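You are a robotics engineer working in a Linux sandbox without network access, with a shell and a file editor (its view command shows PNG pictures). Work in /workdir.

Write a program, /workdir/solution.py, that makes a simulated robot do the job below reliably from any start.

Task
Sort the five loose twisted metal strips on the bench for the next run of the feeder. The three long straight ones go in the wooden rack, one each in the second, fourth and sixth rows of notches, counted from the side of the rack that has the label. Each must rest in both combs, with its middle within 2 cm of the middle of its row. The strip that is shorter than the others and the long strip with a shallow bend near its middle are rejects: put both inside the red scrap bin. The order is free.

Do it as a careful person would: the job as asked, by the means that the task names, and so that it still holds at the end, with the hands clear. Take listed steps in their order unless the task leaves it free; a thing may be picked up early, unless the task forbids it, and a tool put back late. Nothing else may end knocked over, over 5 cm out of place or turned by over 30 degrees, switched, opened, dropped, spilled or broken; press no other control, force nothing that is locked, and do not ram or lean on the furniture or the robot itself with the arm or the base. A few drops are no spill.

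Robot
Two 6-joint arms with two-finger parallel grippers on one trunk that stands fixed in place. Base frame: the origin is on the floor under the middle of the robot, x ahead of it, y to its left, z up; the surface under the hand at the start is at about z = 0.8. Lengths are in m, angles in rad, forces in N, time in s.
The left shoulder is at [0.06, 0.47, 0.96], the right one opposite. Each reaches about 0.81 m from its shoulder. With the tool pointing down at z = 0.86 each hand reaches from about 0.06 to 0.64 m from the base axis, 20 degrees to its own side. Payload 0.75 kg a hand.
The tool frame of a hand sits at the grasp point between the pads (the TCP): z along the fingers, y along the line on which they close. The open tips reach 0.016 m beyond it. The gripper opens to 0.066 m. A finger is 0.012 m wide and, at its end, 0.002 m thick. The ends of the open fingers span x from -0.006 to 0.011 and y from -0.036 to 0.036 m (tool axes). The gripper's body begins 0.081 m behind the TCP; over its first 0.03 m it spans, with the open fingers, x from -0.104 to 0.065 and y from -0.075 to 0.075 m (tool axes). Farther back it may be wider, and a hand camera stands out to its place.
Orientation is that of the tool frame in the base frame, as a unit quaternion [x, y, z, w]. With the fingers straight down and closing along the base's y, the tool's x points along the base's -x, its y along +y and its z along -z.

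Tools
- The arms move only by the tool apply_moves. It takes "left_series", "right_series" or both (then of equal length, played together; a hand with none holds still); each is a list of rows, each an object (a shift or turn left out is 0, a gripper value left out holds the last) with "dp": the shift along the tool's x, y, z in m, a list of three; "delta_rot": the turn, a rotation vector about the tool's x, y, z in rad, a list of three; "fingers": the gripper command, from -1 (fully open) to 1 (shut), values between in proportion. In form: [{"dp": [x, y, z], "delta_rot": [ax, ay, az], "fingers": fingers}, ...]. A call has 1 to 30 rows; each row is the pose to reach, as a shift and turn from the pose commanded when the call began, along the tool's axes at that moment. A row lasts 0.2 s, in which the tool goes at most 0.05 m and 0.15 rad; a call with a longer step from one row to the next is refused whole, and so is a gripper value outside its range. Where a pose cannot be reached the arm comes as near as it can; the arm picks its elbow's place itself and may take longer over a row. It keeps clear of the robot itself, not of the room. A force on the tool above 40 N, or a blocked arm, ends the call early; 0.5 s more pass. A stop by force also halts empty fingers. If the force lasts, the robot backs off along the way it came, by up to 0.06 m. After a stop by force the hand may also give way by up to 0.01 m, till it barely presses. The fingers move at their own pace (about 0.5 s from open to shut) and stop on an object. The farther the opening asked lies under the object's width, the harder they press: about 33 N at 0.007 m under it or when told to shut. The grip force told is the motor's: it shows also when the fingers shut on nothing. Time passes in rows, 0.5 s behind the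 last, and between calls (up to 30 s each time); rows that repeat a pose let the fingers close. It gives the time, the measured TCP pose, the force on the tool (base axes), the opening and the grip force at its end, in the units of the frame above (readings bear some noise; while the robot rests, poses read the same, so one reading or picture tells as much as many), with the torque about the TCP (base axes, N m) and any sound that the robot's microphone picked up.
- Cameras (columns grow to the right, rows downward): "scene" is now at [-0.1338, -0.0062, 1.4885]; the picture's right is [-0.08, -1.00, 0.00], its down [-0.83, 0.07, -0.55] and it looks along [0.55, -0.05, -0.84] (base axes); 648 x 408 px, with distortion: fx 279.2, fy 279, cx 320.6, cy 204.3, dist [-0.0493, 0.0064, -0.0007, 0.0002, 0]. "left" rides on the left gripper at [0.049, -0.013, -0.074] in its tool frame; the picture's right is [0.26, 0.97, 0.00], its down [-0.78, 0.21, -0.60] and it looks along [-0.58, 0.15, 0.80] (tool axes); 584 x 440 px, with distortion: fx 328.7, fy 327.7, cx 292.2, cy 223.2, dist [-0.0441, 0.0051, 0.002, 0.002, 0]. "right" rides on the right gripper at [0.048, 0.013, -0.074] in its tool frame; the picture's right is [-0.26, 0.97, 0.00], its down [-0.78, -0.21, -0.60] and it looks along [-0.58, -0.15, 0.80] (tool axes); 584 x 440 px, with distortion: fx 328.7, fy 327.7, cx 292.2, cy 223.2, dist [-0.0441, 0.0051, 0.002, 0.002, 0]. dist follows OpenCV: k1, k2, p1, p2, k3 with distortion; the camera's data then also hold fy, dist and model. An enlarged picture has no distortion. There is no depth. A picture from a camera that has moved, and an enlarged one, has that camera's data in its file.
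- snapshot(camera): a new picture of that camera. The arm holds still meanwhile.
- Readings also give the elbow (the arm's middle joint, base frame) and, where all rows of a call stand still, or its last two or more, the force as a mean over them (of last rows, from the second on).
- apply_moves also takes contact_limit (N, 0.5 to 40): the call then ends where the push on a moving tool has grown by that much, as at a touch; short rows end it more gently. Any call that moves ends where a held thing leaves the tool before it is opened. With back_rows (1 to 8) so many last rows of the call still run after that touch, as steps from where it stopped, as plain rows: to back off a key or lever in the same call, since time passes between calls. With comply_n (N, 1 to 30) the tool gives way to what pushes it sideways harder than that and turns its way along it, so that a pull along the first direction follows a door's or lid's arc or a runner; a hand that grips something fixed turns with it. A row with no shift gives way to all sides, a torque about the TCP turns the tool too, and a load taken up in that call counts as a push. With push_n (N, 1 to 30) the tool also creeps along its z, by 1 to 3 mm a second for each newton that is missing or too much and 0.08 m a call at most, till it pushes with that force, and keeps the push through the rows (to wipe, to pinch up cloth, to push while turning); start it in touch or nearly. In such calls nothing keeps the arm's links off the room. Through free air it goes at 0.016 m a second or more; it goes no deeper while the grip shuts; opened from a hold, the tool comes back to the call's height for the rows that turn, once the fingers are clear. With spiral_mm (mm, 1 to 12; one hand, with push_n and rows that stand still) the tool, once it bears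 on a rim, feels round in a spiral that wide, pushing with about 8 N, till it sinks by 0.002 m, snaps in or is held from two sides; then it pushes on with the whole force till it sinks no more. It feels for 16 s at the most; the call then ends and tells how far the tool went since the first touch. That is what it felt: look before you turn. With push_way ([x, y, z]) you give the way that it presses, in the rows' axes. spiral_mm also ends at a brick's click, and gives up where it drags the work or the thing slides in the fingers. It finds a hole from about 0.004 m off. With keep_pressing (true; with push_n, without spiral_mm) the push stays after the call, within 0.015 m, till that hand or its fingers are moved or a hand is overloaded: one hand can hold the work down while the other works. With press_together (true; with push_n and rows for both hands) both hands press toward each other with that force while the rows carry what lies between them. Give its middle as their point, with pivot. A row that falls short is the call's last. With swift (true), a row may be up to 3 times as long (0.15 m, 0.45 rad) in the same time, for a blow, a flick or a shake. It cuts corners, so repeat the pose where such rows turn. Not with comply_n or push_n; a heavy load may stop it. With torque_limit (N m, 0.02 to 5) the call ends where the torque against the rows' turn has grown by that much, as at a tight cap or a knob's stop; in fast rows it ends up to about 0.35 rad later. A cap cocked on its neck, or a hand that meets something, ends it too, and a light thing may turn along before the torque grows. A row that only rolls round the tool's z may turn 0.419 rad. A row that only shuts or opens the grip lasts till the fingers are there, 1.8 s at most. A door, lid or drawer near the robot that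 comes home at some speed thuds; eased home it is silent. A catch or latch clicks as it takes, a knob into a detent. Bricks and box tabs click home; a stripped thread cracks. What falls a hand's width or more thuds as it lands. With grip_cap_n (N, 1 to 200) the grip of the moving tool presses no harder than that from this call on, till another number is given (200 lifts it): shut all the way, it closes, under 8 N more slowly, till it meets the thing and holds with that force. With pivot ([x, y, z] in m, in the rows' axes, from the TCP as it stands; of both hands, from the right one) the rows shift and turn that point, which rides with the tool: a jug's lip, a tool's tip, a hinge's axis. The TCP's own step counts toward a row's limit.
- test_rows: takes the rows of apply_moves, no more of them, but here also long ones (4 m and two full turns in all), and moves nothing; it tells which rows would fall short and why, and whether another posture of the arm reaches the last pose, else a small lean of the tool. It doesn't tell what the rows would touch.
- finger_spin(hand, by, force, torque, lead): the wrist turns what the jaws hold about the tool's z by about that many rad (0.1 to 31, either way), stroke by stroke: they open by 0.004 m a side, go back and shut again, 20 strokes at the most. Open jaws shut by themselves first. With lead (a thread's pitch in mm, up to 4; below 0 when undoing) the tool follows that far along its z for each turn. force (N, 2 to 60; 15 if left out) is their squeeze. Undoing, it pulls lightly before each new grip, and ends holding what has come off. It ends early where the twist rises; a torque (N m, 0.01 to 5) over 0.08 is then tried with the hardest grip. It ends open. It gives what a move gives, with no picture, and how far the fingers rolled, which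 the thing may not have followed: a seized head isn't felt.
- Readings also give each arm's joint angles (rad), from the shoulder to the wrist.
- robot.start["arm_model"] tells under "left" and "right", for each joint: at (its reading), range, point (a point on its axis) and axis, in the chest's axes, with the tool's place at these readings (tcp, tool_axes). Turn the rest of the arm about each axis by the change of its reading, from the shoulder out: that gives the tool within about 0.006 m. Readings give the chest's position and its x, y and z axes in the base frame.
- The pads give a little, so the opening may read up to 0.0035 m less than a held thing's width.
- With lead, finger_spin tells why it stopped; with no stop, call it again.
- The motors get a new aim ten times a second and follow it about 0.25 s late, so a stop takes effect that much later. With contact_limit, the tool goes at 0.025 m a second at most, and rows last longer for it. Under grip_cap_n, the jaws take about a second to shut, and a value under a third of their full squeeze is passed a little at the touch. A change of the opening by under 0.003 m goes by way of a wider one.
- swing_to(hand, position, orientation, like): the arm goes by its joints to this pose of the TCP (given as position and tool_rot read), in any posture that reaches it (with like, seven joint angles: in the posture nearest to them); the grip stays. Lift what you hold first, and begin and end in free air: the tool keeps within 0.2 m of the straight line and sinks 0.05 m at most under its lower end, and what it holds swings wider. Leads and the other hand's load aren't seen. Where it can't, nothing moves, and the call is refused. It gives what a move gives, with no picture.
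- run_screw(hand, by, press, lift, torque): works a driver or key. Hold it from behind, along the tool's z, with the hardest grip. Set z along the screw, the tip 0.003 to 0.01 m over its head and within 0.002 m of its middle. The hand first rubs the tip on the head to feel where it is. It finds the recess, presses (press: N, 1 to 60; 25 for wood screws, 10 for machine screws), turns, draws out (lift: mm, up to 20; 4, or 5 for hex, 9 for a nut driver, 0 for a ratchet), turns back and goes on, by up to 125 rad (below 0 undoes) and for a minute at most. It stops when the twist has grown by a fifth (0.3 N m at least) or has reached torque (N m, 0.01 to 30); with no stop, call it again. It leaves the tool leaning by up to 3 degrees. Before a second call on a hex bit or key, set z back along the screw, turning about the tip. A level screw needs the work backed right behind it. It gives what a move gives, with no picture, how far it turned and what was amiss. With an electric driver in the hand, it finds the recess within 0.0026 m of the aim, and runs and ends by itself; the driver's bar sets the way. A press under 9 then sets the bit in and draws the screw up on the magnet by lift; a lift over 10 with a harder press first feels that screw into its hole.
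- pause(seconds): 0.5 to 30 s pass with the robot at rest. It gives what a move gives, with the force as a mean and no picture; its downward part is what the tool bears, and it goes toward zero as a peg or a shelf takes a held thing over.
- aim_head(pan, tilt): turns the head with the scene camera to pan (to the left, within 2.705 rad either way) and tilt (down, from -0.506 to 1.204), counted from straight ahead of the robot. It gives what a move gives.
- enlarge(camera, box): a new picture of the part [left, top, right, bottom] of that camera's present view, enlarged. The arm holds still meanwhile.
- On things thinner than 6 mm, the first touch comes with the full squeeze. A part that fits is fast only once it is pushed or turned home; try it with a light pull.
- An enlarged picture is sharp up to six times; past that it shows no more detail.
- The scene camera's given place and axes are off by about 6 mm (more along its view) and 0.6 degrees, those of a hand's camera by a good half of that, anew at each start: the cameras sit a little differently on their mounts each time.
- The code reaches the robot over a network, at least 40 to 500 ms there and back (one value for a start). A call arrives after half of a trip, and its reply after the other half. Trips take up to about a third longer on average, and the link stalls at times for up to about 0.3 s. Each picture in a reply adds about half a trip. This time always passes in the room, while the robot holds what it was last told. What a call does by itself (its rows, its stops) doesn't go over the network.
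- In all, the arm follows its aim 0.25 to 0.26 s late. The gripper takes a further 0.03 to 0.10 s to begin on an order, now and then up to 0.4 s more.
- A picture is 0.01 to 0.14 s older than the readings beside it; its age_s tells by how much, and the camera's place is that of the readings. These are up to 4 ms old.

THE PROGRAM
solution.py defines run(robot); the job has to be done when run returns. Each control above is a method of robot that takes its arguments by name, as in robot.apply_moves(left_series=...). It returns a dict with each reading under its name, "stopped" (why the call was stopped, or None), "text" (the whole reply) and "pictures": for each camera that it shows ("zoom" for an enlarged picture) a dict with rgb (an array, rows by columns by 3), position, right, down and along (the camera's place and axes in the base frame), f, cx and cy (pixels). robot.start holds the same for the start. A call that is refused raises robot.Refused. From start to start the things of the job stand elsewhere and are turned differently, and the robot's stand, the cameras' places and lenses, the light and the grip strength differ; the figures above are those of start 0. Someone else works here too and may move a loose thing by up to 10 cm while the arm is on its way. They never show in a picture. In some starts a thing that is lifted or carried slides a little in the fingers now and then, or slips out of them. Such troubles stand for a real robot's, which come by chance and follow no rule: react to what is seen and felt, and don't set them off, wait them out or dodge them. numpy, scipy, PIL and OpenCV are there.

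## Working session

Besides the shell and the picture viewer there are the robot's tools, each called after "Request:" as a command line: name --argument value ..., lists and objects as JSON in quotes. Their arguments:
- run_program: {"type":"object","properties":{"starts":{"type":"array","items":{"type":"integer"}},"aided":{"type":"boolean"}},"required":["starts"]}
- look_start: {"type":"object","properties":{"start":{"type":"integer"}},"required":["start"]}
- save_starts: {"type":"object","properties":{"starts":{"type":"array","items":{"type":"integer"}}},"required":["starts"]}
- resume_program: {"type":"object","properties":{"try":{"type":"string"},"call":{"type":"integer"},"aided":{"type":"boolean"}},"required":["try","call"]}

Start 0 reads:
time: 0.0
left_position: [0.3003, 0.4702, 1.153]
left_tool_rot: [0.001, 1.0, -0.001, -0.003]
left_force: [0.7, 0.0, -0.9]
left_wrist_torque: [0.03, -0.02, 0.03]
left_gripper_width: 0.0662
left_finger_force: 0.0
left_joint angles: [-0.002, -0.342, 0.0, 1.607, 0.002, 1.883, -0.003]
left_elbow: [0.0139, 0.471, 1.2599]
right_position: [0.3125, -0.4114, 1.1567]
right_tool_rot: [-0.001, 1.0, -0.003, -0.003]
right_force: [-0.1, 0.8, -0.3]
right_wrist_torque: [-0.04, -0.02, 0.0]
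right_gripper_width: 0.0661
right_finger_force: 0.0
right_joint angles: [0.23, -0.278, 0.0, 1.538, -0.003, 1.888, 0.227]
right_elbow: [0.0367, -0.4732, 1.2651]
chest position: [-0.0001, 0.0001, 0.96]
chest axes: [[1.0, 0.0, 0.0], [0.0, 1.0, 0.0], [0.0, 0.0, 1.0]]
head pan, tilt: [-0.084, 0.991]
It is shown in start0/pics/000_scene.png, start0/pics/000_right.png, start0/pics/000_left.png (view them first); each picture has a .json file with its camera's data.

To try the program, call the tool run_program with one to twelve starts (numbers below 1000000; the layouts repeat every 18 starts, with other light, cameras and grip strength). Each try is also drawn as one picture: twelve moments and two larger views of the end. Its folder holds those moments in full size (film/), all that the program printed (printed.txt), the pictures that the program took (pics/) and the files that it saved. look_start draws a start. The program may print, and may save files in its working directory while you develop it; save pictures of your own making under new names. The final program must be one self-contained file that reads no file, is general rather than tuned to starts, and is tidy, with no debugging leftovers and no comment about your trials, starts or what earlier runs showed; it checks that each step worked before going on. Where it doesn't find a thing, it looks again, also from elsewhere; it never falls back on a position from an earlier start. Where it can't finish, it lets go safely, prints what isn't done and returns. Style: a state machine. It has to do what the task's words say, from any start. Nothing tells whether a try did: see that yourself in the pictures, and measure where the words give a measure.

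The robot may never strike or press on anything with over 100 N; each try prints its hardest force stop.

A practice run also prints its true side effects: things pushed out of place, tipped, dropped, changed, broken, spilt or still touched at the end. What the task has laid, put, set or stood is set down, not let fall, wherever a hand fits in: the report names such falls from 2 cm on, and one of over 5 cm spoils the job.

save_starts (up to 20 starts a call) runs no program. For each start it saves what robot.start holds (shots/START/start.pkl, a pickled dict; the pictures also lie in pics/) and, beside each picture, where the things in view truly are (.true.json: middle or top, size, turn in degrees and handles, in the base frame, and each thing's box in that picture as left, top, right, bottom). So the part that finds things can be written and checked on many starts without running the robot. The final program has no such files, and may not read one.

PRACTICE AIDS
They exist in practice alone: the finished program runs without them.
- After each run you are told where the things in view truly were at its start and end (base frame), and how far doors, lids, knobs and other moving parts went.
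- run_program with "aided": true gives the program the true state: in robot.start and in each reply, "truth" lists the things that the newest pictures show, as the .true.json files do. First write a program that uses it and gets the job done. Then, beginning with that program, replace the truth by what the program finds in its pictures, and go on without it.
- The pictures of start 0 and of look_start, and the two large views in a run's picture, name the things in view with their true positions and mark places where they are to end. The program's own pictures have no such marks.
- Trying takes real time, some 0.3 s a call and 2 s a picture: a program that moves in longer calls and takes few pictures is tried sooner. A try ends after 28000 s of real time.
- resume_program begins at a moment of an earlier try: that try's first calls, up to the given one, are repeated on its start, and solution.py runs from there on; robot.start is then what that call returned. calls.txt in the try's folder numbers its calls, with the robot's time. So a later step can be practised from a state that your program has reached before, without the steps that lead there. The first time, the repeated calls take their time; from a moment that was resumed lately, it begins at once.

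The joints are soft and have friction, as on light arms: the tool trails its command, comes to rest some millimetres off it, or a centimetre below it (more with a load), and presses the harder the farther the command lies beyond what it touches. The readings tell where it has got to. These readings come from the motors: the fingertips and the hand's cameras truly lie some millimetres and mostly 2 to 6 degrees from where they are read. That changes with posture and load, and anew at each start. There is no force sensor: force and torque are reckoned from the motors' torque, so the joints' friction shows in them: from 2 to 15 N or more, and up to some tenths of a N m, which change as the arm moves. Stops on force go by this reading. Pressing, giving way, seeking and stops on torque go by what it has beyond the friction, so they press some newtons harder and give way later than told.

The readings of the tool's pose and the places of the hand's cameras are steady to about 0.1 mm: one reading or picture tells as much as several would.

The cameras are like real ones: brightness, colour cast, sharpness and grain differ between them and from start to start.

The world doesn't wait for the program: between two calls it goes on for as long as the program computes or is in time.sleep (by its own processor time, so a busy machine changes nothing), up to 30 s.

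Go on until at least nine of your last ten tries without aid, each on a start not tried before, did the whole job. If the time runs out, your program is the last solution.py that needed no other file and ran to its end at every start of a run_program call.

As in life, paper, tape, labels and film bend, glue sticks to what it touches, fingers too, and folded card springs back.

```bash
cd /workdir; ls -laR . | head -50; cat start0/pics/*.json; nproc; free -g; python3 -V
```

```text
.:
total 16
drwxr-xr-x  4 agent agent 4096 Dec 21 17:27 .
drwxr-xr-x 22 root  root  4096 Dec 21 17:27 ..
drwxr-xr-x  2 agent agent 4096 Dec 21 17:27 pics
drwxr-xr-x  3 agent agent 4096 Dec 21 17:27 start0

./pics:
total 8
drwxr-xr-x 2 agent agent 4096 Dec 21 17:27 .
drwxr-xr-x 4 agent agent 4096 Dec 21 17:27 ..

./start0:
total 12
drwxr-xr-x 3 agent agent 4096 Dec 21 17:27 .
drwxr-xr-x 4 agent agent 4096 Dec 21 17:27 ..
drwxr-xr-x 2 agent agent 4096 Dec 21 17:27 pics

./start0/pics:
total 1028
drwxr-xr-x 2 agent agent   4096 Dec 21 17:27 .
drwxr-xr-x 3 agent agent   4096 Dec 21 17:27 ..
-rw-r--r-- 1 agent agent    274 Jan  1  1970 000_left.json
-rw-r--r-- 1 agent agent 341777 Jan  1  1970 000_left.png
-rw-r--r-- 1 agent agent    273 Jan  1  1970 000_right.json
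-rw-r--r-- 1 agent agent 329549 Jan  1  1970 000_right.png
-rw-r--r-- 1 agent agent    280 Jan  1  1970 000_scene.json
-rw-r--r-- 1 agent agent 354831 Jan  1  1970 000_scene.png
{"position": [0.2519, 0.4575, 1.2274], "right": [-0.2551, 0.967, -0.0005], "down": [0.7795, 0.2059, 0.5915], "along": [0.5721, 0.1505, -0.8062], "f": 328.7, "cx": 292.2, "cy": 223.2, "fy": 327.7, "dist": [-0.0441, 0.0051, 0.002, 0.002, 0], "model": "radial", "age_s": 0.112}{"position": [0.2647, -0.3974, 1.2313], "right": [0.2546, 0.967, -0.007], "down": [0.7794, -0.2009, 0.5935], "along": [0.5726, -0.1565, -0.8047], "f": 328.7, "cx": 292.2, "cy": 223.2, "fy": 327.7, "dist": [-0.0441, 0.0051, 0.002, 0.002, 0], "model": "radial", "age_s": 0.1}{"position": [-0.1338, -0.0062, 1.4885], "right": [-0.0833, -0.9965, 0.0], "down": [-0.8334, 0.0697, -0.5482], "along": [0.5463, -0.0457, -0.8363], "f": 279.2, "cx": 320.6, "cy": 204.3, "fy": 279.0, "dist": [-0.0493, 0.0064, -0.0007, 0.0002, 0], "model": "radial", "age_s": 0.093}2
               total        used        free      shared  buff/cache   available
Mem:               3           0           3           0           0           3
Swap:              0           0           0
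Python 3.13.15
```

View /workdir/start0/pics/000_scene.png

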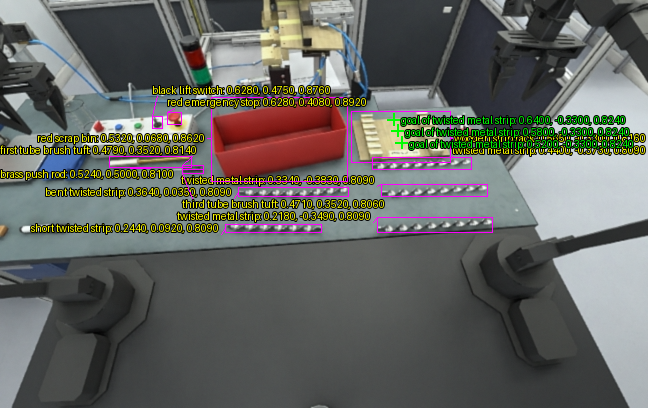

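View /workdir/start0/pics/000_right.png

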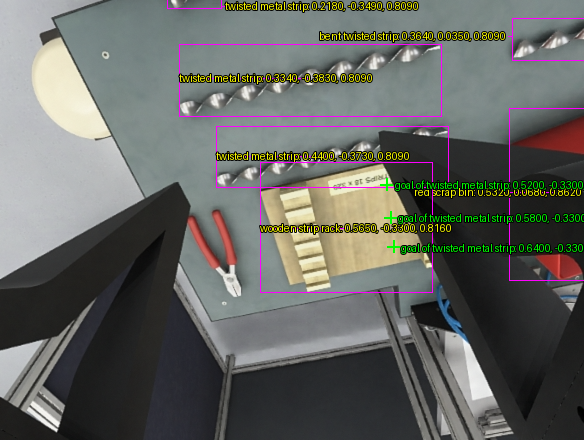

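View /workdir/start0/pics/000_left.png

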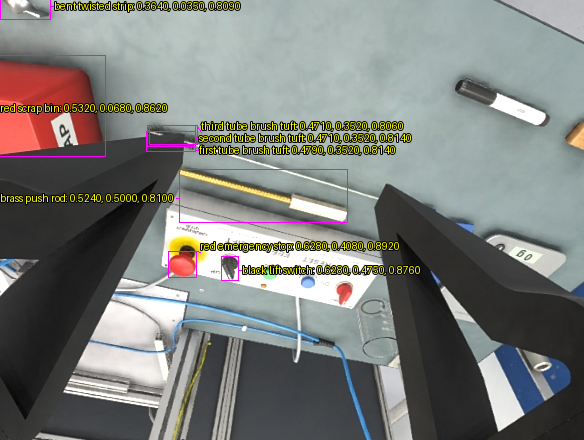

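Request:
save_starts --starts '[0,1,2,3,4,5,6,7,8,9,10,11,12,13,14,15,16,17]'

```text
shots/0: start.pkl, pics/000_scene.true.json, pics/000_right.true.json, pics/000_left.true.json
shots/1: start.pkl, pics/000_scene.true.json, pics/000_right.true.json, pics/000_left.true.json
shots/2: start.pkl, pics/000_scene.true.json, pics/000_right.true.json, pics/000_left.true.json
shots/3: start.pkl, pics/000_scene.true.json, pics/000_right.true.json, pics/000_left.true.json
shots/4: start.pkl, pics/000_scene.true.json, pics/000_right.true.json, pics/000_left.true.json
shots/5: start.pkl, pics/000_scene.true.json, pics/000_right.true.json, pics/000_left.true.json
shots/6: start.pkl, pics/000_scene.true.json, pics/000_right.true.json, pics/000_left.true.json
shots/7: start.pkl, pics/000_scene.true.json, pics/000_right.true.json, pics/000_left.true.json
shots/8: start.pkl, pics/000_scene.true.json, pics/000_right.true.json, pics/000_left.true.json
shots/9: start.pkl, pics/000_scene.true.json, pics/000_right.true.json, pics/000_left.true.json
shots/10: start.pkl, pics/000_scene.true.json, pics/000_right.true.json, pics/000_left.true.json
shots/11: start.pkl, pics/000_scene.true.json, pics/000_right.true.json, pics/000_left.true.json
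shots/12: start.pkl, pics/000_scene.true.json, pics/000_right.true.json, pics/000_left.true.json
shots/13: start.pkl, pics/000_scene.true.json, pics/000_right.true.json, pics/000_left.true.json
shots/14: start.pkl, pics/000_scene.true.json, pics/000_right.true.json, pics/000_left.true.json
shots/15: start.pkl, pics/000_scene.true.json, pics/000_right.true.json, pics/000_left.true.json
shots/16: start.pkl, pics/000_scene.true.json, pics/000_right.true.json, pics/000_left.true.json
shots/17: start.pkl, pics/000_scene.true.json, pics/000_right.true.json, pics/000_left.true.json
```

```bash
cd /workdir; ls shots/0 shots/0/pics; cat shots/0/pics/000_scene.true.json; echo; cat shots/0/pics/000_right.true.json; python3 -c "
import pickle
d=pickle.load(open('shots/0/start.pkl','rb'))
for k,v in d.items():
    if k=='pictures':
        for c,p in v.items():
            print(c,{a:(b if a!='rgb' else b.shape) for a,b in p.items()})
    else: print(k,repr(v))
"; pip list 2>/dev/null
```

```text
shots/0:
pics
start.pkl

shots/0/pics:
000_left.json
000_left.png
000_left.true.json
000_right.json
000_right.png
000_right.true.json
000_scene.json
000_scene.png
000_scene.true.json
{"time_s": 0.0, "things": [{"name": "twisted metal strip", "centre": [0.44, -0.373, 0.809], "size": [0.32, 0.018, 0.018], "yaw": -90.0, "tilt": 0, "foot_top_z": [0.8, 0.818], "box": [372, 157, 471, 169]}, {"name": "sixth rack groove", "top": [0.64, -0.33, 0.824], "size": [0.36, 0.02], "yaw": -90.0}, {"name": "twisted metal strip", "centre": [0.334, -0.383, 0.809], "size": [0.32, 0.018, 0.018], "yaw": -90.0, "tilt": 0, "foot_top_z": [0.8, 0.818], "box": [381, 184, 487, 196]}, {"name": "fourth rack groove", "top": [0.58, -0.33, 0.824], "size": [0.36, 0.02], "yaw": -90.0}, {"name": "twisted metal strip", "centre":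 [0.218, -0.349, 0.809], "size": [0.32, 0.018, 0.018], "yaw": -90.0, "tilt": 0, "foot_top_z": [0.8, 0.818], "box": [377, 217, 492, 232]}, {"name": "second rack groove", "top": [0.52, -0.33, 0.824], "size": [0.36, 0.02], "yaw": -90.0}, {"name": "short twisted strip", "centre": [0.244, 0.092, 0.809], "size": [0.26, 0.018, 0.018], "yaw": 84.0, "tilt": 0, "foot_top_z": [0.8, 0.818], "box": [225, 224, 321, 232]}, {"name": "red scrap bin", "centre": [0.532, 0.068, 0.862], "size": [0.16, 0.38, 0.125], "yaw": -170.0, "tilt": 0, "foot_top_z": [0.8, 0.925], "box": [211, 97, 347, 181]}, {"name": "bent twisted strip", "centre": [0.364, 0.035, 0.809], "size": [0.32, 0.035, 0.018], "yaw": -95.0, "tilt": 0, "foot_top_z": [0.8, 0.818], "box": [238, 187, 348, 196]}, {"name": "second tube brush tuft", "centre": [0.471, 0.352, 0.814], "moves": "slides", "axis": [0.71, 0.0, -0.71], "now": -0.0, "shut_open": [0.0, 0.002]}, {"name": "first tube brush tuft", "centre": [0.479, 0.352, 0.814], "moves": "slides", "axis": [-0.71, 0.0, -0.71], "now": -0.0, "shut_open": [0.0, 0.002], "box": [182, 165, 203, 169]}, {"name": "third tube brush tuft", "centre": [0.471, 0.352, 0.806], "moves": "slides", "axis": [0.71, 0.0, 0.71], "now": -0.0, "shut_open": [0.0, 0.002], "box": [182, 169, 203, 173]}, {"name": "brass push rod", "centre": [0.524, 0.5, 0.81], "size": [0.26, 0.019, 0.022], "yaw": -89.0, "tilt": 30, "foot_top_z": [0.795, 0.824], "box": [109, 156, 191, 167]}, {"name": "red emergency stop", "centre": [0.628, 0.408, 0.892], "handles": [[0.628, 0.408, 0.897]], "moves": "slides", "axis": [0.0, 0.0, -1.0], "now": 0.0, "shut_open": [0.0, 0.008], "box": [167, 112, 181, 124]}, {"name": "black lift switch", "centre": [0.628, 0.475, 0.876], "handles": [[0.628, 0.475, 0.881]], "moves": "turns", "axis": [0.0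, 0.0, -1.0], "pivot": [0.628, 0.475, 0.862], "now": 0.0, "shut_open": [0.0, 60.0], "box": [152, 116, 162, 128]}, {"name": "wooden strip rack", "centre": [0.565, -0.33, 0.816], "size": [0.3, 0.19, 0.033], "yaw": -90.0, "tilt": 0, "foot_top_z": [0.8, 0.833], "box": [351, 111, 450, 162]}]}
{"time_s": 0.0, "things": [{"name": "twisted metal strip", "centre": [0.44, -0.373, 0.809], "size": [0.32, 0.018, 0.018], "yaw": -90.0, "tilt": 0, "foot_top_z": [0.8, 0.818], "box": [216, 126, 448, 187]}, {"name": "sixth rack groove", "top": [0.64, -0.33, 0.824], "size": [0.36, 0.02], "yaw": -90.0}, {"name": "twisted metal strip", "centre": [0.334, -0.383, 0.809], "size": [0.32, 0.018, 0.018], "yaw": -90.0, "tilt": 0, "foot_top_z": [0.8, 0.818], "box": [179, 44, 441, 116]}, {"name": "fourth rack groove", "top": [0.58, -0.33, 0.824], "size": [0.36, 0.02], "yaw": -90.0}, {"name": "twisted metal strip", "centre": [0.218, -0.349, 0.809], "size": [0.32, 0.018, 0.018], "yaw": -90.0, "tilt": 0, "foot_top_z": [0.8, 0.818], "box": [167, -9, 221, 8]}, {"name": "second rack groove", "top": [0.52, -0.33, 0.824], "size": [0.36, 0.02], "yaw": -90.0}, {"name": "short twisted strip", "centre": [0.244, 0.092, 0.809], "size": [0.26, 0.018, 0.018], "yaw": 84.0, "tilt": 0, "foot_top_z": [0.8, 0.818]}, {"name": "red scrap bin", "centre": [0.532, 0.068, 0.862], "size": [0.16, 0.38, 0.125], "yaw": -170.0, "tilt": 0, "foot_top_z": [0.8, 0.925], "box": [509, 108, 599, 280]}, {"name": "bent twisted strip", "centre": [0.364, 0.035, 0.809], "size": [0.32, 0.035, 0.018], "yaw": -95.0, "tilt": 0, "foot_top_z": [0.8, 0.818], "box": [512, 18, 596, 60]}, {"name": "second tube brush tuft", "centre": [0.471, 0.352, 0.814], "moves": "slides", "axis": [0.71, 0.0, -0.71], "now": -0.0, "shut_open": [0.0, 0.002]}, {"name": "first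 tube brush tuft", "centre": [0.479, 0.352, 0.814], "moves": "slides", "axis": [-0.71, 0.0, -0.71], "now": -0.0, "shut_open": [0.0, 0.002]}, {"name": "third tube brush tuft", "centre": [0.471, 0.352, 0.806], "moves": "slides", "axis": [0.71, 0.0, 0.71], "now": -0.0, "shut_open": [0.0, 0.002]}, {"name": "brass push rod", "centre": [0.524, 0.5, 0.81], "size": [0.26, 0.019, 0.022], "yaw": -89.0, "tilt": 30, "foot_top_z": [0.795, 0.824]}, {"name": "red emergency stop", "centre": [0.628, 0.408, 0.892], "handles": [[0.628, 0.408, 0.897]], "moves": "slides", "axis": [0.0, 0.0, -1.0], "now": 0.0, "shut_open": [0.0, 0.008]}, {"name": "black lift switch", "centre": [0.628, 0.475, 0.876], "handles": [[0.628, 0.475, 0.881]], "moves": "turns", "axis": [0.0, 0.0, -1.0], "pivot": [0.628, 0.475, 0.862], "now": 0.0, "shut_open": [0.0, 60.0]}, {"name": "wooden strip rack", "centre": [0.565, -0.33, 0.816], "size": [0.3, 0.19, 0.033], "yaw": -90.0, "tilt": 0, "foot_top_z": [0.8, 0.833], "box": [260, 162, 432, 292]}]}stopped None
text 'time: 0.0\nleft_position: [0.3003, 0.4702, 1.153]\nleft_tool_rot: [0.001, 1.0, -0.001, -0.003]\nleft_force: [0.7, 0.0, -0.9]\nleft_wrist_torque: [0.03, -0.02, 0.03]\nleft_gripper_width: 0.0662\nleft_finger_force: 0.0\nleft_joint angles: [-0.002, -0.342, 0.0, 1.607, 0.002, 1.883, -0.003]\nleft_elbow: [0.0139, 0.471, 1.2599]\nright_position: [0.3125, -0.4114, 1.1567]\nright_tool_rot: [-0.001, 1.0, -0.003, -0.003]\nright_force: [-0.1, 0.8, -0.3]\nright_wrist_torque: [-0.04, -0.02, 0.0]\nright_gripper_width: 0.0661\nright_finger_force: 0.0\nright_joint angles: [0.23, -0.278, 0.0, 1.538, -0.003, 1.888, 0.227]\nright_elbow: [0.0367, -0.4732, 1.2651]\nchest position: [-0.0001, 0.0001, 0.96]\nchest axes: [[1.0, 0.0, 0.0], [0.0, 1.0, 0.0], [0.0, 0.0, 1.0]]\nhead pan, tilt: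 [-0.084, 0.991]'
time 0.0
left_position [0.3003, 0.4702, 1.153]
left_tool_rot [0.001, 1.0, -0.001, -0.003]
left_force [0.7, 0.0, -0.9]
left_wrist_torque [0.03, -0.02, 0.03]
left_gripper_width 0.0662
left_finger_force 0.0
left_joint angles [-0.002, -0.342, 0.0, 1.607, 0.002, 1.883, -0.003]
left_elbow [0.0139, 0.471, 1.2599]
right_position [0.3125, -0.4114, 1.1567]
right_tool_rot [-0.001, 1.0, -0.003, -0.003]
right_force [-0.1, 0.8, -0.3]
right_wrist_torque [-0.04, -0.02, 0.0]
right_gripper_width 0.0661
right_finger_force 0.0
right_joint angles [0.23, -0.278, 0.0, 1.538, -0.003, 1.888, 0.227]
right_elbow [0.0367, -0.4732, 1.2651]
chest position [-0.0001, 0.0001, 0.96]
chest axes [[1.0, 0.0, 0.0], [0.0, 1.0, 0.0], [0.0, 0.0, 1.0]]
head pan, tilt [-0.084, 0.991]
scene {'position': array([-0.1338, -0.0062,  1.4885]), 'right': array([-0.0833, -0.9965,  0.    ]), 'down': array([-0.8334,  0.0697, -0.5482]), 'along': array([ 0.5463, -0.0457, -0.8363]), 'f': 279.2, 'cx': 320.6, 'cy': 204.3, 'fy': 279.0, 'dist': array([-0.0493,  0.0064, -0.0007,  0.0002,  0.    ]), 'model': 'radial', 'age_s': 0.093, 'rgb': (408, 648, 3)}
right {'position': array([ 0.2647, -0.3974,  1.2313]), 'right': array([ 0.2546,  0.967 , -0.007 ]), 'down': array([ 0.7794, -0.2009,  0.5935]), 'along': array([ 0.5726, -0.1565, -0.8047]), 'f': 328.7, 'cx': 292.2, 'cy': 223.2, 'fy': 327.7, 'dist': array([-0.0441,  0.0051,  0.002 ,  0.002 ,  0.    ]), 'model': 'radial', 'age_s': 0.1, 'rgb': (440, 584, 3)}
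left {'position': array([0.2519, 0.4575, 1.2274]), 'right': array([-2.551e-01,  9.670e-01, -5.000e-04]), 'down': array([0.7795, 0.2059, 0.5915]), 'along': array([ 0.5721,  0.1505, -0.8062]), 'f': 328.7, 'cx': 292.2, 'cy': 223.2, 'fy': 327.7, 'dist': array([-0.0441,  0.0051,  0.002 ,  0.002 ,  0.    ]), 'model': 'radial', 'age_s': 0.112, 'rgb': (440, 584, 3)}
arm_model {'left': {'at': [-0.00209, -0.34174, 0.0, 1.60745, 0.00105, 1.88321, -0.00367], 'range': [[-3.05433, 3.05433], [-1.81514, 1.22173], [0.0, 0.0], [0.03491, 3.10669], [-3.05433, 3.05433], [-1.8326, 2.19911], [-3.05433, 3.05433]], 'point': [[0.06, 0.47, -0.0481], [0.06, 0.47, 0.0], [0.06, 0.47, 0.0], [0.0156, 0.4699, 0.3026], [0.2064, 0.4703, 0.3627], [0.3017, 0.4705, 0.3927], [0.301, 0.4704, 0.288]], 'axis': [[0.0, 0.0, -1.0], [-0.0021, 1.0, 0.0], [0.0, 0.0, 0.0], [-0.0021, 1.0, 0.0], [-0.9538, -0.002, -0.3003], [-0.0018, 1.0, -0.001], [0.0074, 0.0011, 1.0]], 'slides': [False, False, False, False, False, False, False], 'tcp': [0.3003, 0.4703, 0.193], 'tool_axes': [[-1.0, 0.0011, 0.0066], [0.0011, 1.0, -0.0011], [-0.0066, -0.0011, -1.0]]}, 'right': {'at': [0.23038, -0.27803, 0.0, 1.53798, -0.00297, 1.88932, 0.22689], 'range': [[-3.05433, 3.05433], [-1.81514, 1.22173], [0.0, 0.0], [0.03491, 3.10669], [-3.05433, 3.05433], [-1.8326, 2.19911], [-3.05433, 3.05433]], 'point': [[0.06, -0.47, -0.048], [0.06, -0.47, 0.0], [0.06, -0.47, 0.0], [0.0356, -0.4757, 0.3048], [0.221, -0.4322, 0.366], [0.3137, -0.4105, 0.3966], [0.313, -0.411, 0.2918]], 'axis': [[0.0, 0.0, 1.0], [-0.2283, 0.9736, 0.0], [0.0, 0.0, 0.0], [-0.2283, 0.9736, 0.0], [0.9269, 0.2174, 0.3058], [-0.2274, 0.9738, -0.0028], [-0.0068, -0.0045, -1.0]], 'slides': [False, False, False, False, False, False, False], 'tcp': [0.3124, -0.4114, 0.1968], 'tool_axes':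 [[-1.0, -0.0018, 0.006], [-0.0018, 1.0, -0.0045], [-0.006, -0.0045, -1.0]]}}
```

```bash
cd /workdir; python3 -c "
import json,pickle
for s in range(18):
    t=json.load(open(f'shots/{s}/pics/000_scene.true.json'))['things']
    d=pickle.load(open(f'shots/{s}/start.pkl','rb'))
    print('---',s,d['left_position'],d['right_position'],d['head pan, tilt'],d['chest position'],d['pictures']['scene']['position'])
    for o in t:
        n=o['name']
        if 'strip' in n or 'bin' in n: print('  ',n,o['centre'],o['size'],o['yaw'],o['foot_top_z'])
        elif 'groove' in n: print('  ',n,o['top'],o['yaw'])
"
python3 -c "
from PIL import Image
ims=[Image.open(f'/workdir/shots/{s}/pics/000_scene.png') for s in range(18)]
for k in range(3):
    M=Image.new('RGB',(648*2,408*3))
    for i in range(6): M.paste(ims[k*6+i],((i%2)*648,(i//2)*408))
    M.save(f'/workdir/pics/m{k}.png')
"
```

```text
--- 0 [0.3003, 0.4702, 1.153] [0.3125, -0.4114, 1.1567] [-0.084, 0.991] [-0.0001, 0.0001, 0.96] [-0.1338 -0.0062  1.4885]
   twisted metal strip [0.44, -0.373, 0.809] [0.32, 0.018, 0.018] -90.0 [0.8, 0.818]
   sixth rack groove [0.64, -0.33, 0.824] -90.0
   twisted metal strip [0.334, -0.383, 0.809] [0.32, 0.018, 0.018] -90.0 [0.8, 0.818]
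   fourth rack groove [0.58, -0.33, 0.824] -90.0
   twisted metal strip [0.218, -0.349, 0.809] [0.32, 0.018, 0.018] -90.0 [0.8, 0.818]
   second rack groove [0.52, -0.33, 0.824] -90.0
   short twisted strip [0.244, 0.092, 0.809] [0.26, 0.018, 0.018] 84.0 [0.8, 0.818]
   red scrap bin [0.532, 0.068, 0.862] [0.16, 0.38, 0.125] -170.0 [0.8, 0.925]
   bent twisted strip [0.364, 0.035, 0.809] [0.32, 0.035, 0.018] -95.0 [0.8, 0.818]
   wooden strip rack [0.565, -0.33, 0.816] [0.3, 0.19, 0.033] -90.0 [0.8, 0.833]
--- 1 [0.3969, 0.4698, 1.1079] [0.3328, -0.3134, 1.1126] [0.009, 1.023] [-0.0001, -0.0002, 0.9599] [-1.3580e-01  7.0000e-04  1.4862e+00]
   twisted metal strip [0.443, -0.334, 0.809] [0.32, 0.018, 0.018] -90.0 [0.8, 0.818]
   sixth rack groove [0.64, -0.28, 0.824] -90.0
   twisted metal strip [0.338, -0.329, 0.809] [0.32, 0.018, 0.018] -90.0 [0.8, 0.818]
   fourth rack groove [0.58, -0.28, 0.824] -90.0
   twisted metal strip [0.231, -0.327, 0.809] [0.32, 0.018, 0.018] -90.0 [0.8, 0.818]
   second rack groove [0.52, -0.28, 0.824] -90.0
   short twisted strip [0.262, 0.222, 0.809] [0.26, 0.018, 0.018] 95.0 [0.8, 0.818]
   red scrap bin [0.522, 0.084, 0.862] [0.16, 0.38, 0.125] -170.0 [0.8, 0.925]
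   bent twisted strip [0.379, 0.12, 0.809] [0.32, 0.035, 0.018] -90.0 [0.8, 0.818]
--- 2 [0.3968, 0.4704, 1.1087] [0.3668, -0.3486, 1.1128] [-0.075, 0.881] [-0.0, -0.0001, 0.9599] [-0.127  -0.0061  1.497 ]
   twisted metal strip [0.447, -0.276, 0.809] [0.32, 0.018, 0.018] -90.0 [0.8, 0.818]
   sixth rack groove [0.64, -0.23, 0.824] -90.0
   twisted metal strip [0.35, -0.271, 0.809] [0.32, 0.018, 0.018] -90.0 [0.8, 0.818]
   fourth rack groove [0.58, -0.23, 0.824] -90.0
   twisted metal strip [0.277, -0.271, 0.809] [0.32, 0.018, 0.018] -90.0 [0.8, 0.818]
   second rack groove [0.52, -0.23, 0.824] -90.0
   short twisted strip [0.241, 0.046, 0.809] [0.26, 0.018, 0.018] 73.0 [0.797, 0.821]
   red scrap bin [0.524, 0.21, 0.862] [0.16, 0.38, 0.125] -174.0 [0.8, 0.925]
   bent twisted strip [0.379, 0.17, 0.809] [0.32, 0.035, 0.018] -90.0 [0.8, 0.818]
--- 3 [0.3962, 0.4701, 1.108] [0.3827, -0.4401, 1.1125] [-0.119, 0.948] [0.0002, 0.0001, 0.96] [-0.1313 -0.009   1.4917]
   twisted metal strip [0.46, -0.38, 0.809] [0.32, 0.018, 0.018] -90.0 [0.8, 0.818]
   sixth rack groove [0.69, -0.33, 0.824] -90.0
   twisted metal strip [0.39, -0.375, 0.809] [0.32, 0.018, 0.018] -90.0 [0.8, 0.818]
   fourth rack groove [0.63, -0.33, 0.824] -90.0
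   twisted metal strip [0.257, -0.338, 0.809] [0.32, 0.018, 0.018] -90.0 [0.8, 0.818]
   second rack groove [0.57, -0.33, 0.824] -90.0
   short twisted strip [0.31, 0.093, 0.809] [0.26, 0.018, 0.018] -96.0 [0.8, 0.818]
   red scrap bin [0.57, 0.07, 0.862] [0.16, 0.38, 0.125] 0.0 [0.8, 0.925]
   bent twisted strip [0.408, 0.078, 0.809] [0.32, 0.035, 0.018] -98.0 [0.8, 0.818]
--- 4 [0.3005, 0.4699, 1.1583] [0.2928, -0.3656, 1.1781] [-0.105, 0.834] [-0.0001, 0.0001, 0.9601] [-0.1245 -0.0087  1.5008]
   twisted metal strip [0.438, -0.36, 0.809] [0.32, 0.018, 0.018] -90.0 [0.8, 0.818]
   sixth rack groove [0.64, -0.33, 0.824] -90.0
   twisted metal strip [0.313, -0.356, 0.809] [0.32, 0.018, 0.018] -90.0 [0.8, 0.818]
   fourth rack groove [0.58, -0.33, 0.824] -90.0
   twisted metal strip [0.247, -0.345, 0.809] [0.32, 0.018, 0.018] -90.0 [0.8, 0.818]
   second rack groove [0.52, -0.33, 0.824] -90.0
   short twisted strip [0.231, 0.027, 0.809] [0.26, 0.018, 0.018] 92.0 [0.8, 0.818]
   red scrap bin [0.52, 0.07, 0.862] [0.16, 0.38, 0.125] 0.0 [0.8, 0.925]
   bent twisted strip [0.372, -0.022, 0.809] [0.32, 0.035, 0.018] 77.0 [0.8, 0.818]
--- 5 [0.3973, 0.4698, 1.1335] [0.3246, -0.451, 1.1385] [-0.12, 0.782] [-0.0002, -0.0, 0.96] [-0.122  -0.0103  1.5052]
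   twisted metal strip [0.434, -0.388, 0.809] [0.32, 0.018, 0.018] -90.0 [0.8, 0.818]
   sixth rack groove [0.64, -0.33, 0.824] -90.0
   twisted metal strip [0.358, -0.382, 0.809] [0.32, 0.018, 0.018] -90.0 [0.8, 0.818]
   fourth rack groove [0.58, -0.33, 0.824] -90.0
   twisted metal strip [0.231, -0.344, 0.809] [0.32, 0.018, 0.018] -90.0 [0.8, 0.818]
   second rack groove [0.52, -0.33, 0.824] -90.0
   short twisted strip [0.241, 0.054, 0.809] [0.26, 0.018, 0.018] 74.0 [0.797, 0.821]
   red scrap bin [0.53, 0.091, 0.862] [0.16, 0.38, 0.125] -179.0 [0.8, 0.925]
   bent twisted strip [0.353, 0.083, 0.809] [0.32, 0.035, 0.018] -94.0 [0.8, 0.818]
--- 6 [0.286, 0.0494, 1.1106] [0.3388, -0.343, 1.1127] [-0.002, 0.901] [0.0, 0.0, 0.9602] [-1.2790e-01 -1.0000e-04  1.4953e+00]
   twisted metal strip [0.431, -0.325, 0.809] [0.32, 0.018, 0.018] -90.0 [0.8, 0.818]
   sixth rack groove [0.64, -0.28, 0.824] -90.0
   twisted metal strip [0.328, -0.314, 0.809] [0.32, 0.018, 0.018] -90.0 [0.8, 0.818]
   fourth rack groove [0.58, -0.28, 0.824] -90.0
   twisted metal strip [0.231, -0.302, 0.809] [0.32, 0.018, 0.018] -90.0 [0.8, 0.818]
   second rack groove [0.52, -0.28, 0.824] -90.0
   short twisted strip [0.265, 0.236, 0.809] [0.26, 0.018, 0.018] -99.0 [0.8, 0.818]
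   red scrap bin [0.52, 0.12, 0.862] [0.16, 0.38, 0.125] 0.0 [0.8, 0.925]
   bent twisted strip [0.379, 0.12, 0.809] [0.32, 0.035, 0.018] -90.0 [0.8, 0.818]
   wooden strip rack [0.565, -0.28, 0.816] [0.3, 0.19, 0.033] -90.0 [0.8, 0.833]
--- 7 [0.3003, 0.4706, 1.1493] [0.287, -0.2075, 1.1531] [-0.209, 0.995] [-0.0, -0.0001, 0.9599] [-0.1354 -0.0152  1.4882]
   twisted metal strip [0.449, -0.336, 0.809] [0.32, 0.018, 0.018] -90.0 [0.8, 0.818]
   sixth rack groove [0.69, -0.28, 0.824] -90.0
   twisted metal strip [0.373, -0.327, 0.809] [0.32, 0.018, 0.018] -90.0 [0.8, 0.818]
   fourth rack groove [0.63, -0.28, 0.824] -90.0
   twisted metal strip [0.278, -0.298, 0.809] [0.32, 0.018, 0.018] -90.0 [0.8, 0.818]
   second rack groove [0.57, -0.28, 0.824] -90.0
   short twisted strip [0.313, 0.136, 0.809] [0.26, 0.018, 0.018] 67.0 [0.8, 0.818]
   red scrap bin [0.57, 0.12, 0.862] [0.16, 0.38, 0.125] 0.0 [0.8, 0.925]
   bent twisted strip [0.428, 0.144, 0.809] [0.32, 0.035, 0.018] 86.0 [0.8, 0.818]
--- 8 [0.2872, 0.0439, 1.1103] [0.336, -0.25, 1.1125] [-0.052, 0.803] [-0.0001, -0.0001, 0.9601] [-0.1225 -0.0045  1.5035]
   twisted metal strip [0.441, -0.285, 0.809] [0.32, 0.018, 0.018] -90.0 [0.8, 0.818]
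   sixth rack groove [0.64, -0.23, 0.824] -90.0
   twisted metal strip [0.35, -0.28, 0.809] [0.32, 0.018, 0.018] -90.0 [0.8, 0.818]
   fourth rack groove [0.58, -0.23, 0.824] -90.0
   twisted metal strip [0.272, -0.266, 0.809] [0.32, 0.018, 0.018] -90.0 [0.8, 0.818]
   second rack groove [0.52, -0.23, 0.824] -90.0
   short twisted strip [0.26, 0.177, 0.809] [0.26, 0.018, 0.018] 94.0 [0.8, 0.818]
   red scrap bin [0.52, 0.17, 0.862] [0.16, 0.38, 0.125] 0.0 [0.8, 0.925]
   bent twisted strip [0.378, 0.068, 0.809] [0.32, 0.035, 0.018] -83.0 [0.8, 0.818]
   wooden strip rack [0.565, -0.23, 0.816] [0.3, 0.19, 0.033] -90.0 [0.8, 0.833]
--- 9 [0.397, 0.4693, 1.1077] [0.3437, -0.3473, 1.1122] [-0.223, 0.969] [0.0002, 0.0002, 0.96] [-0.1339 -0.0165  1.4902]
   twisted metal strip [0.474, -0.33, 0.809] [0.32, 0.018, 0.018] -90.0 [0.8, 0.818]
   sixth rack groove [0.69, -0.28, 0.824] -90.0
   twisted metal strip [0.364, -0.326, 0.809] [0.32, 0.018, 0.018] -90.0 [0.8, 0.818]
   fourth rack groove [0.63, -0.28, 0.824] -90.0
   twisted metal strip [0.304, -0.313, 0.809] [0.32, 0.018, 0.018] -90.0 [0.8, 0.818]
   second rack groove [0.57, -0.28, 0.824] -90.0
   short twisted strip [0.275, 0.195, 0.809] [0.26, 0.018, 0.018] 102.0 [0.8, 0.818]
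   red scrap bin [0.587, 0.127, 0.862] [0.16, 0.38, 0.125] 164.0 [0.8, 0.925]
   bent twisted strip [0.406, 0.089, 0.809] [0.32, 0.035, 0.018] 82.0 [0.8, 0.818]
--- 10 [0.2865, 0.048, 1.11] [0.3476, -0.3488, 1.1513] [-0.112, 0.831] [-0.0002, 0.0001, 0.9601] [-0.1244 -0.0092  1.5011]
   twisted metal strip [0.487, -0.328, 0.809] [0.32, 0.018, 0.018] -90.0 [0.8, 0.818]
   sixth rack groove [0.69, -0.28, 0.824] -90.0
   twisted metal strip [0.429, -0.332, 0.809] [0.32, 0.018, 0.018] -90.0 [0.8, 0.818]
   fourth rack groove [0.63, -0.28, 0.824] -90.0
   twisted metal strip [0.268, -0.279, 0.809] [0.32, 0.018, 0.018] -90.0 [0.8, 0.818]
   second rack groove [0.57, -0.28, 0.824] -90.0
   short twisted strip [0.312, 0.134, 0.809] [0.26, 0.018, 0.018] -81.0 [0.8, 0.818]
   red scrap bin [0.57, 0.12, 0.862] [0.16, 0.38, 0.125] 0.0 [0.8, 0.925]
   bent twisted strip [0.393, 0.138, 0.809] [0.32, 0.035, 0.018] -91.0 [0.8, 0.818]
   wooden strip rack [0.615, -0.28, 0.816] [0.3, 0.19, 0.033] -90.0 [0.8, 0.833]
--- 11 [0.3003, 0.4702, 1.1579] [0.3047, -0.2872, 1.1799] [-0.187, 0.81] [0.0001, -0.0, 0.96] [-0.1243 -0.0157  1.5028]
   twisted metal strip [0.425, -0.325, 0.809] [0.32, 0.018, 0.018] -90.0 [0.8, 0.818]
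   sixth rack groove [0.64, -0.28, 0.824] -90.0
   twisted metal strip [0.332, -0.322, 0.809] [0.32, 0.018, 0.018] -90.0 [0.8, 0.818]
   fourth rack groove [0.58, -0.28, 0.824] -90.0
   twisted metal strip [0.207, -0.275, 0.809] [0.32, 0.018, 0.018] -90.0 [0.8, 0.818]
   second rack groove [0.52, -0.28, 0.824] -90.0
   short twisted strip [0.236, 0.197, 0.809] [0.26, 0.018, 0.018] 98.0 [0.8, 0.818]
   red scrap bin [0.525, 0.129, 0.862] [0.16, 0.38, 0.125] 1.0 [0.8, 0.925]
   bent twisted strip [0.373, 0.119, 0.809] [0.32, 0.035, 0.018] 98.0 [0.8, 0.818]
   wooden strip rack [0.565, -0.28, 0.816] [0.3, 0.19, 0.033] -90.0 [0.8, 0.833]
--- 12 [0.3972, 0.4707, 1.1074] [0.3091, -0.3398, 1.1128] [-0.183, 0.819] [-0.0001, 0.0, 0.9601] [-0.1246 -0.0153  1.5021]
   twisted metal strip [0.42, -0.329, 0.809] [0.32, 0.018, 0.018] -90.0 [0.8, 0.818]
   sixth rack groove [0.64, -0.28, 0.824] -90.0
   twisted metal strip [0.35, -0.33, 0.809] [0.32, 0.018, 0.018] -90.0 [0.8, 0.818]
   fourth rack groove [0.58, -0.28, 0.824] -90.0
   twisted metal strip [0.229, -0.288, 0.809] [0.32, 0.018, 0.018] -90.0 [0.8, 0.818]
   second rack groove [0.52, -0.28, 0.824] -90.0
   short twisted strip [0.278, 0.104, 0.809] [0.26, 0.018, 0.018] -108.0 [0.8, 0.818]
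   red scrap bin [0.533, 0.157, 0.862] [0.16, 0.38, 0.125] -179.0 [0.8, 0.925]
   bent twisted strip [0.379, 0.12, 0.809] [0.32, 0.035, 0.018] -90.0 [0.8, 0.818]
--- 13 [0.3003, 0.4701, 1.1585] [0.3238, -0.4649, 1.1695] [-0.08, 0.99] [-0.0002, 0.0, 0.96] [-0.1338 -0.0059  1.4886]
   twisted metal strip [0.435, -0.378, 0.809] [0.32, 0.018, 0.018] -90.0 [0.8, 0.818]
   sixth rack groove [0.64, -0.33, 0.824] -90.0
   twisted metal strip [0.362, -0.378, 0.809] [0.32, 0.018, 0.018] -90.0 [0.8, 0.818]
   fourth rack groove [0.58, -0.33, 0.824] -90.0
   twisted metal strip [0.213, -0.349, 0.809] [0.32, 0.018, 0.018] -90.0 [0.8, 0.818]
   second rack groove [0.52, -0.33, 0.824] -90.0
   short twisted strip [0.262, 0.002, 0.809] [0.26, 0.018, 0.018] -112.0 [0.8, 0.818]
   red scrap bin [0.52, 0.07, 0.862] [0.16, 0.38, 0.125] 0.0 [0.8, 0.925]
   bent twisted strip [0.368, 0.064, 0.809] [0.32, 0.035, 0.018] -84.0 [0.8, 0.818]
--- 14 [0.3005, 0.4697, 1.1556] [0.2897, -0.3025, 1.16] [-0.326, 0.929] [0.0001, -0.0, 0.9601] [-0.1337 -0.0248  1.4932]
   twisted metal strip [0.442, -0.317, 0.809] [0.32, 0.018, 0.018] -90.0 [0.8, 0.818]
   sixth rack groove [0.64, -0.28, 0.824] -90.0
   twisted metal strip [0.314, -0.304, 0.809] [0.32, 0.018, 0.018] -90.0 [0.8, 0.818]
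   fourth rack groove [0.58, -0.28, 0.824] -90.0
   twisted metal strip [0.219, -0.297, 0.809] [0.32, 0.018, 0.018] -90.0 [0.8, 0.818]
   second rack groove [0.52, -0.28, 0.824] -90.0
   short twisted strip [0.244, 0.204, 0.809] [0.26, 0.018, 0.018] -88.0 [0.8, 0.818]
   red scrap bin [0.52, 0.12, 0.862] [0.16, 0.38, 0.125] 0.0 [0.8, 0.925]
   bent twisted strip [0.352, 0.105, 0.809] [0.32, 0.035, 0.018] -74.0 [0.8, 0.818]
   wooden strip rack [0.565, -0.28, 0.816] [0.3, 0.19, 0.033] -90.0 [0.8, 0.833]
--- 15 [0.3966, 0.4702, 1.1086] [0.3517, -0.4002, 1.1128] [-0.113, 0.838] [-0.0001, -0.0001, 0.96] [-0.1248 -0.0095  1.5006]
   twisted metal strip [0.41, -0.33, 0.809] [0.32, 0.018, 0.018] -90.0 [0.8, 0.818]
   sixth rack groove [0.64, -0.28, 0.824] -90.0
   twisted metal strip [0.342, -0.326, 0.809] [0.32, 0.018, 0.018] -90.0 [0.8, 0.818]
   fourth rack groove [0.58, -0.28, 0.824] -90.0
   twisted metal strip [0.257, -0.323, 0.809] [0.32, 0.018, 0.018] -90.0 [0.8, 0.818]
   second rack groove [0.52, -0.28, 0.824] -90.0
   short twisted strip [0.309, 0.084, 0.809] [0.26, 0.018, 0.018] 91.0 [0.8, 0.818]
   red scrap bin [0.516, 0.14, 0.862] [0.16, 0.38, 0.125] -180.0 [0.8, 0.925]
   bent twisted strip [0.362, 0.08, 0.809] [0.32, 0.035, 0.018] -93.0 [0.8, 0.818]
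--- 16 [0.3972, 0.4704, 1.1083] [0.3845, -0.3472, 1.113] [-0.372, 0.984] [0.0001, -0.0, 0.9599] [-0.1382 -0.0267  1.489 ]
   twisted metal strip [0.475, -0.378, 0.809] [0.32, 0.018, 0.018] -90.0 [0.8, 0.818]
   sixth rack groove [0.69, -0.33, 0.824] -90.0
   twisted metal strip [0.361, -0.383, 0.809] [0.32, 0.018, 0.018] -90.0 [0.8, 0.818]
   fourth rack groove [0.63, -0.33, 0.824] -90.0
   twisted metal strip [0.293, -0.379, 0.809] [0.32, 0.018, 0.018] -90.0 [0.8, 0.818]
   second rack groove [0.57, -0.33, 0.824] -90.0
   short twisted strip [0.293, 0.028, 0.809] [0.26, 0.018, 0.018] -98.0 [0.8, 0.818]
   red scrap bin [0.57, 0.07, 0.862] [0.16, 0.38, 0.125] 0.0 [0.8, 0.925]
   bent twisted strip [0.408, 0.078, 0.809] [0.32, 0.035, 0.018] -93.0 [0.8, 0.818]
--- 17 [0.3005, 0.4698, 1.158] [0.3194, -0.3372, 1.1507] [-0.37, 0.798] [0.0001, -0.0001, 0.96] [-0.1278 -0.0306  1.5039]
   twisted metal strip [0.41, -0.38, 0.809] [0.32, 0.018, 0.018] -90.0 [0.8, 0.818]
   sixth rack groove [0.64, -0.33, 0.824] -90.0
   twisted metal strip [0.316, -0.38, 0.809] [0.32, 0.018, 0.018] -90.0 [0.8, 0.818]
   fourth rack groove [0.58, -0.33, 0.824] -90.0
   twisted metal strip [0.278, -0.376, 0.809] [0.32, 0.018, 0.018] -90.0 [0.8, 0.818]
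   second rack groove [0.52, -0.33, 0.824] -90.0
   short twisted strip [0.297, 0.057, 0.809] [0.26, 0.018, 0.018] -98.0 [0.8, 0.818]
   red scrap bin [0.534, 0.043, 0.862] [0.16, 0.38, 0.125] 2.0 [0.8, 0.925]
   bent twisted strip [0.384, 0.014, 0.809] [0.32, 0.035, 0.018] 83.0 [0.8, 0.818]
   wooden strip rack [0.565, -0.33, 0.816] [0.3, 0.19, 0.033] -90.0 [0.8, 0.833]
```

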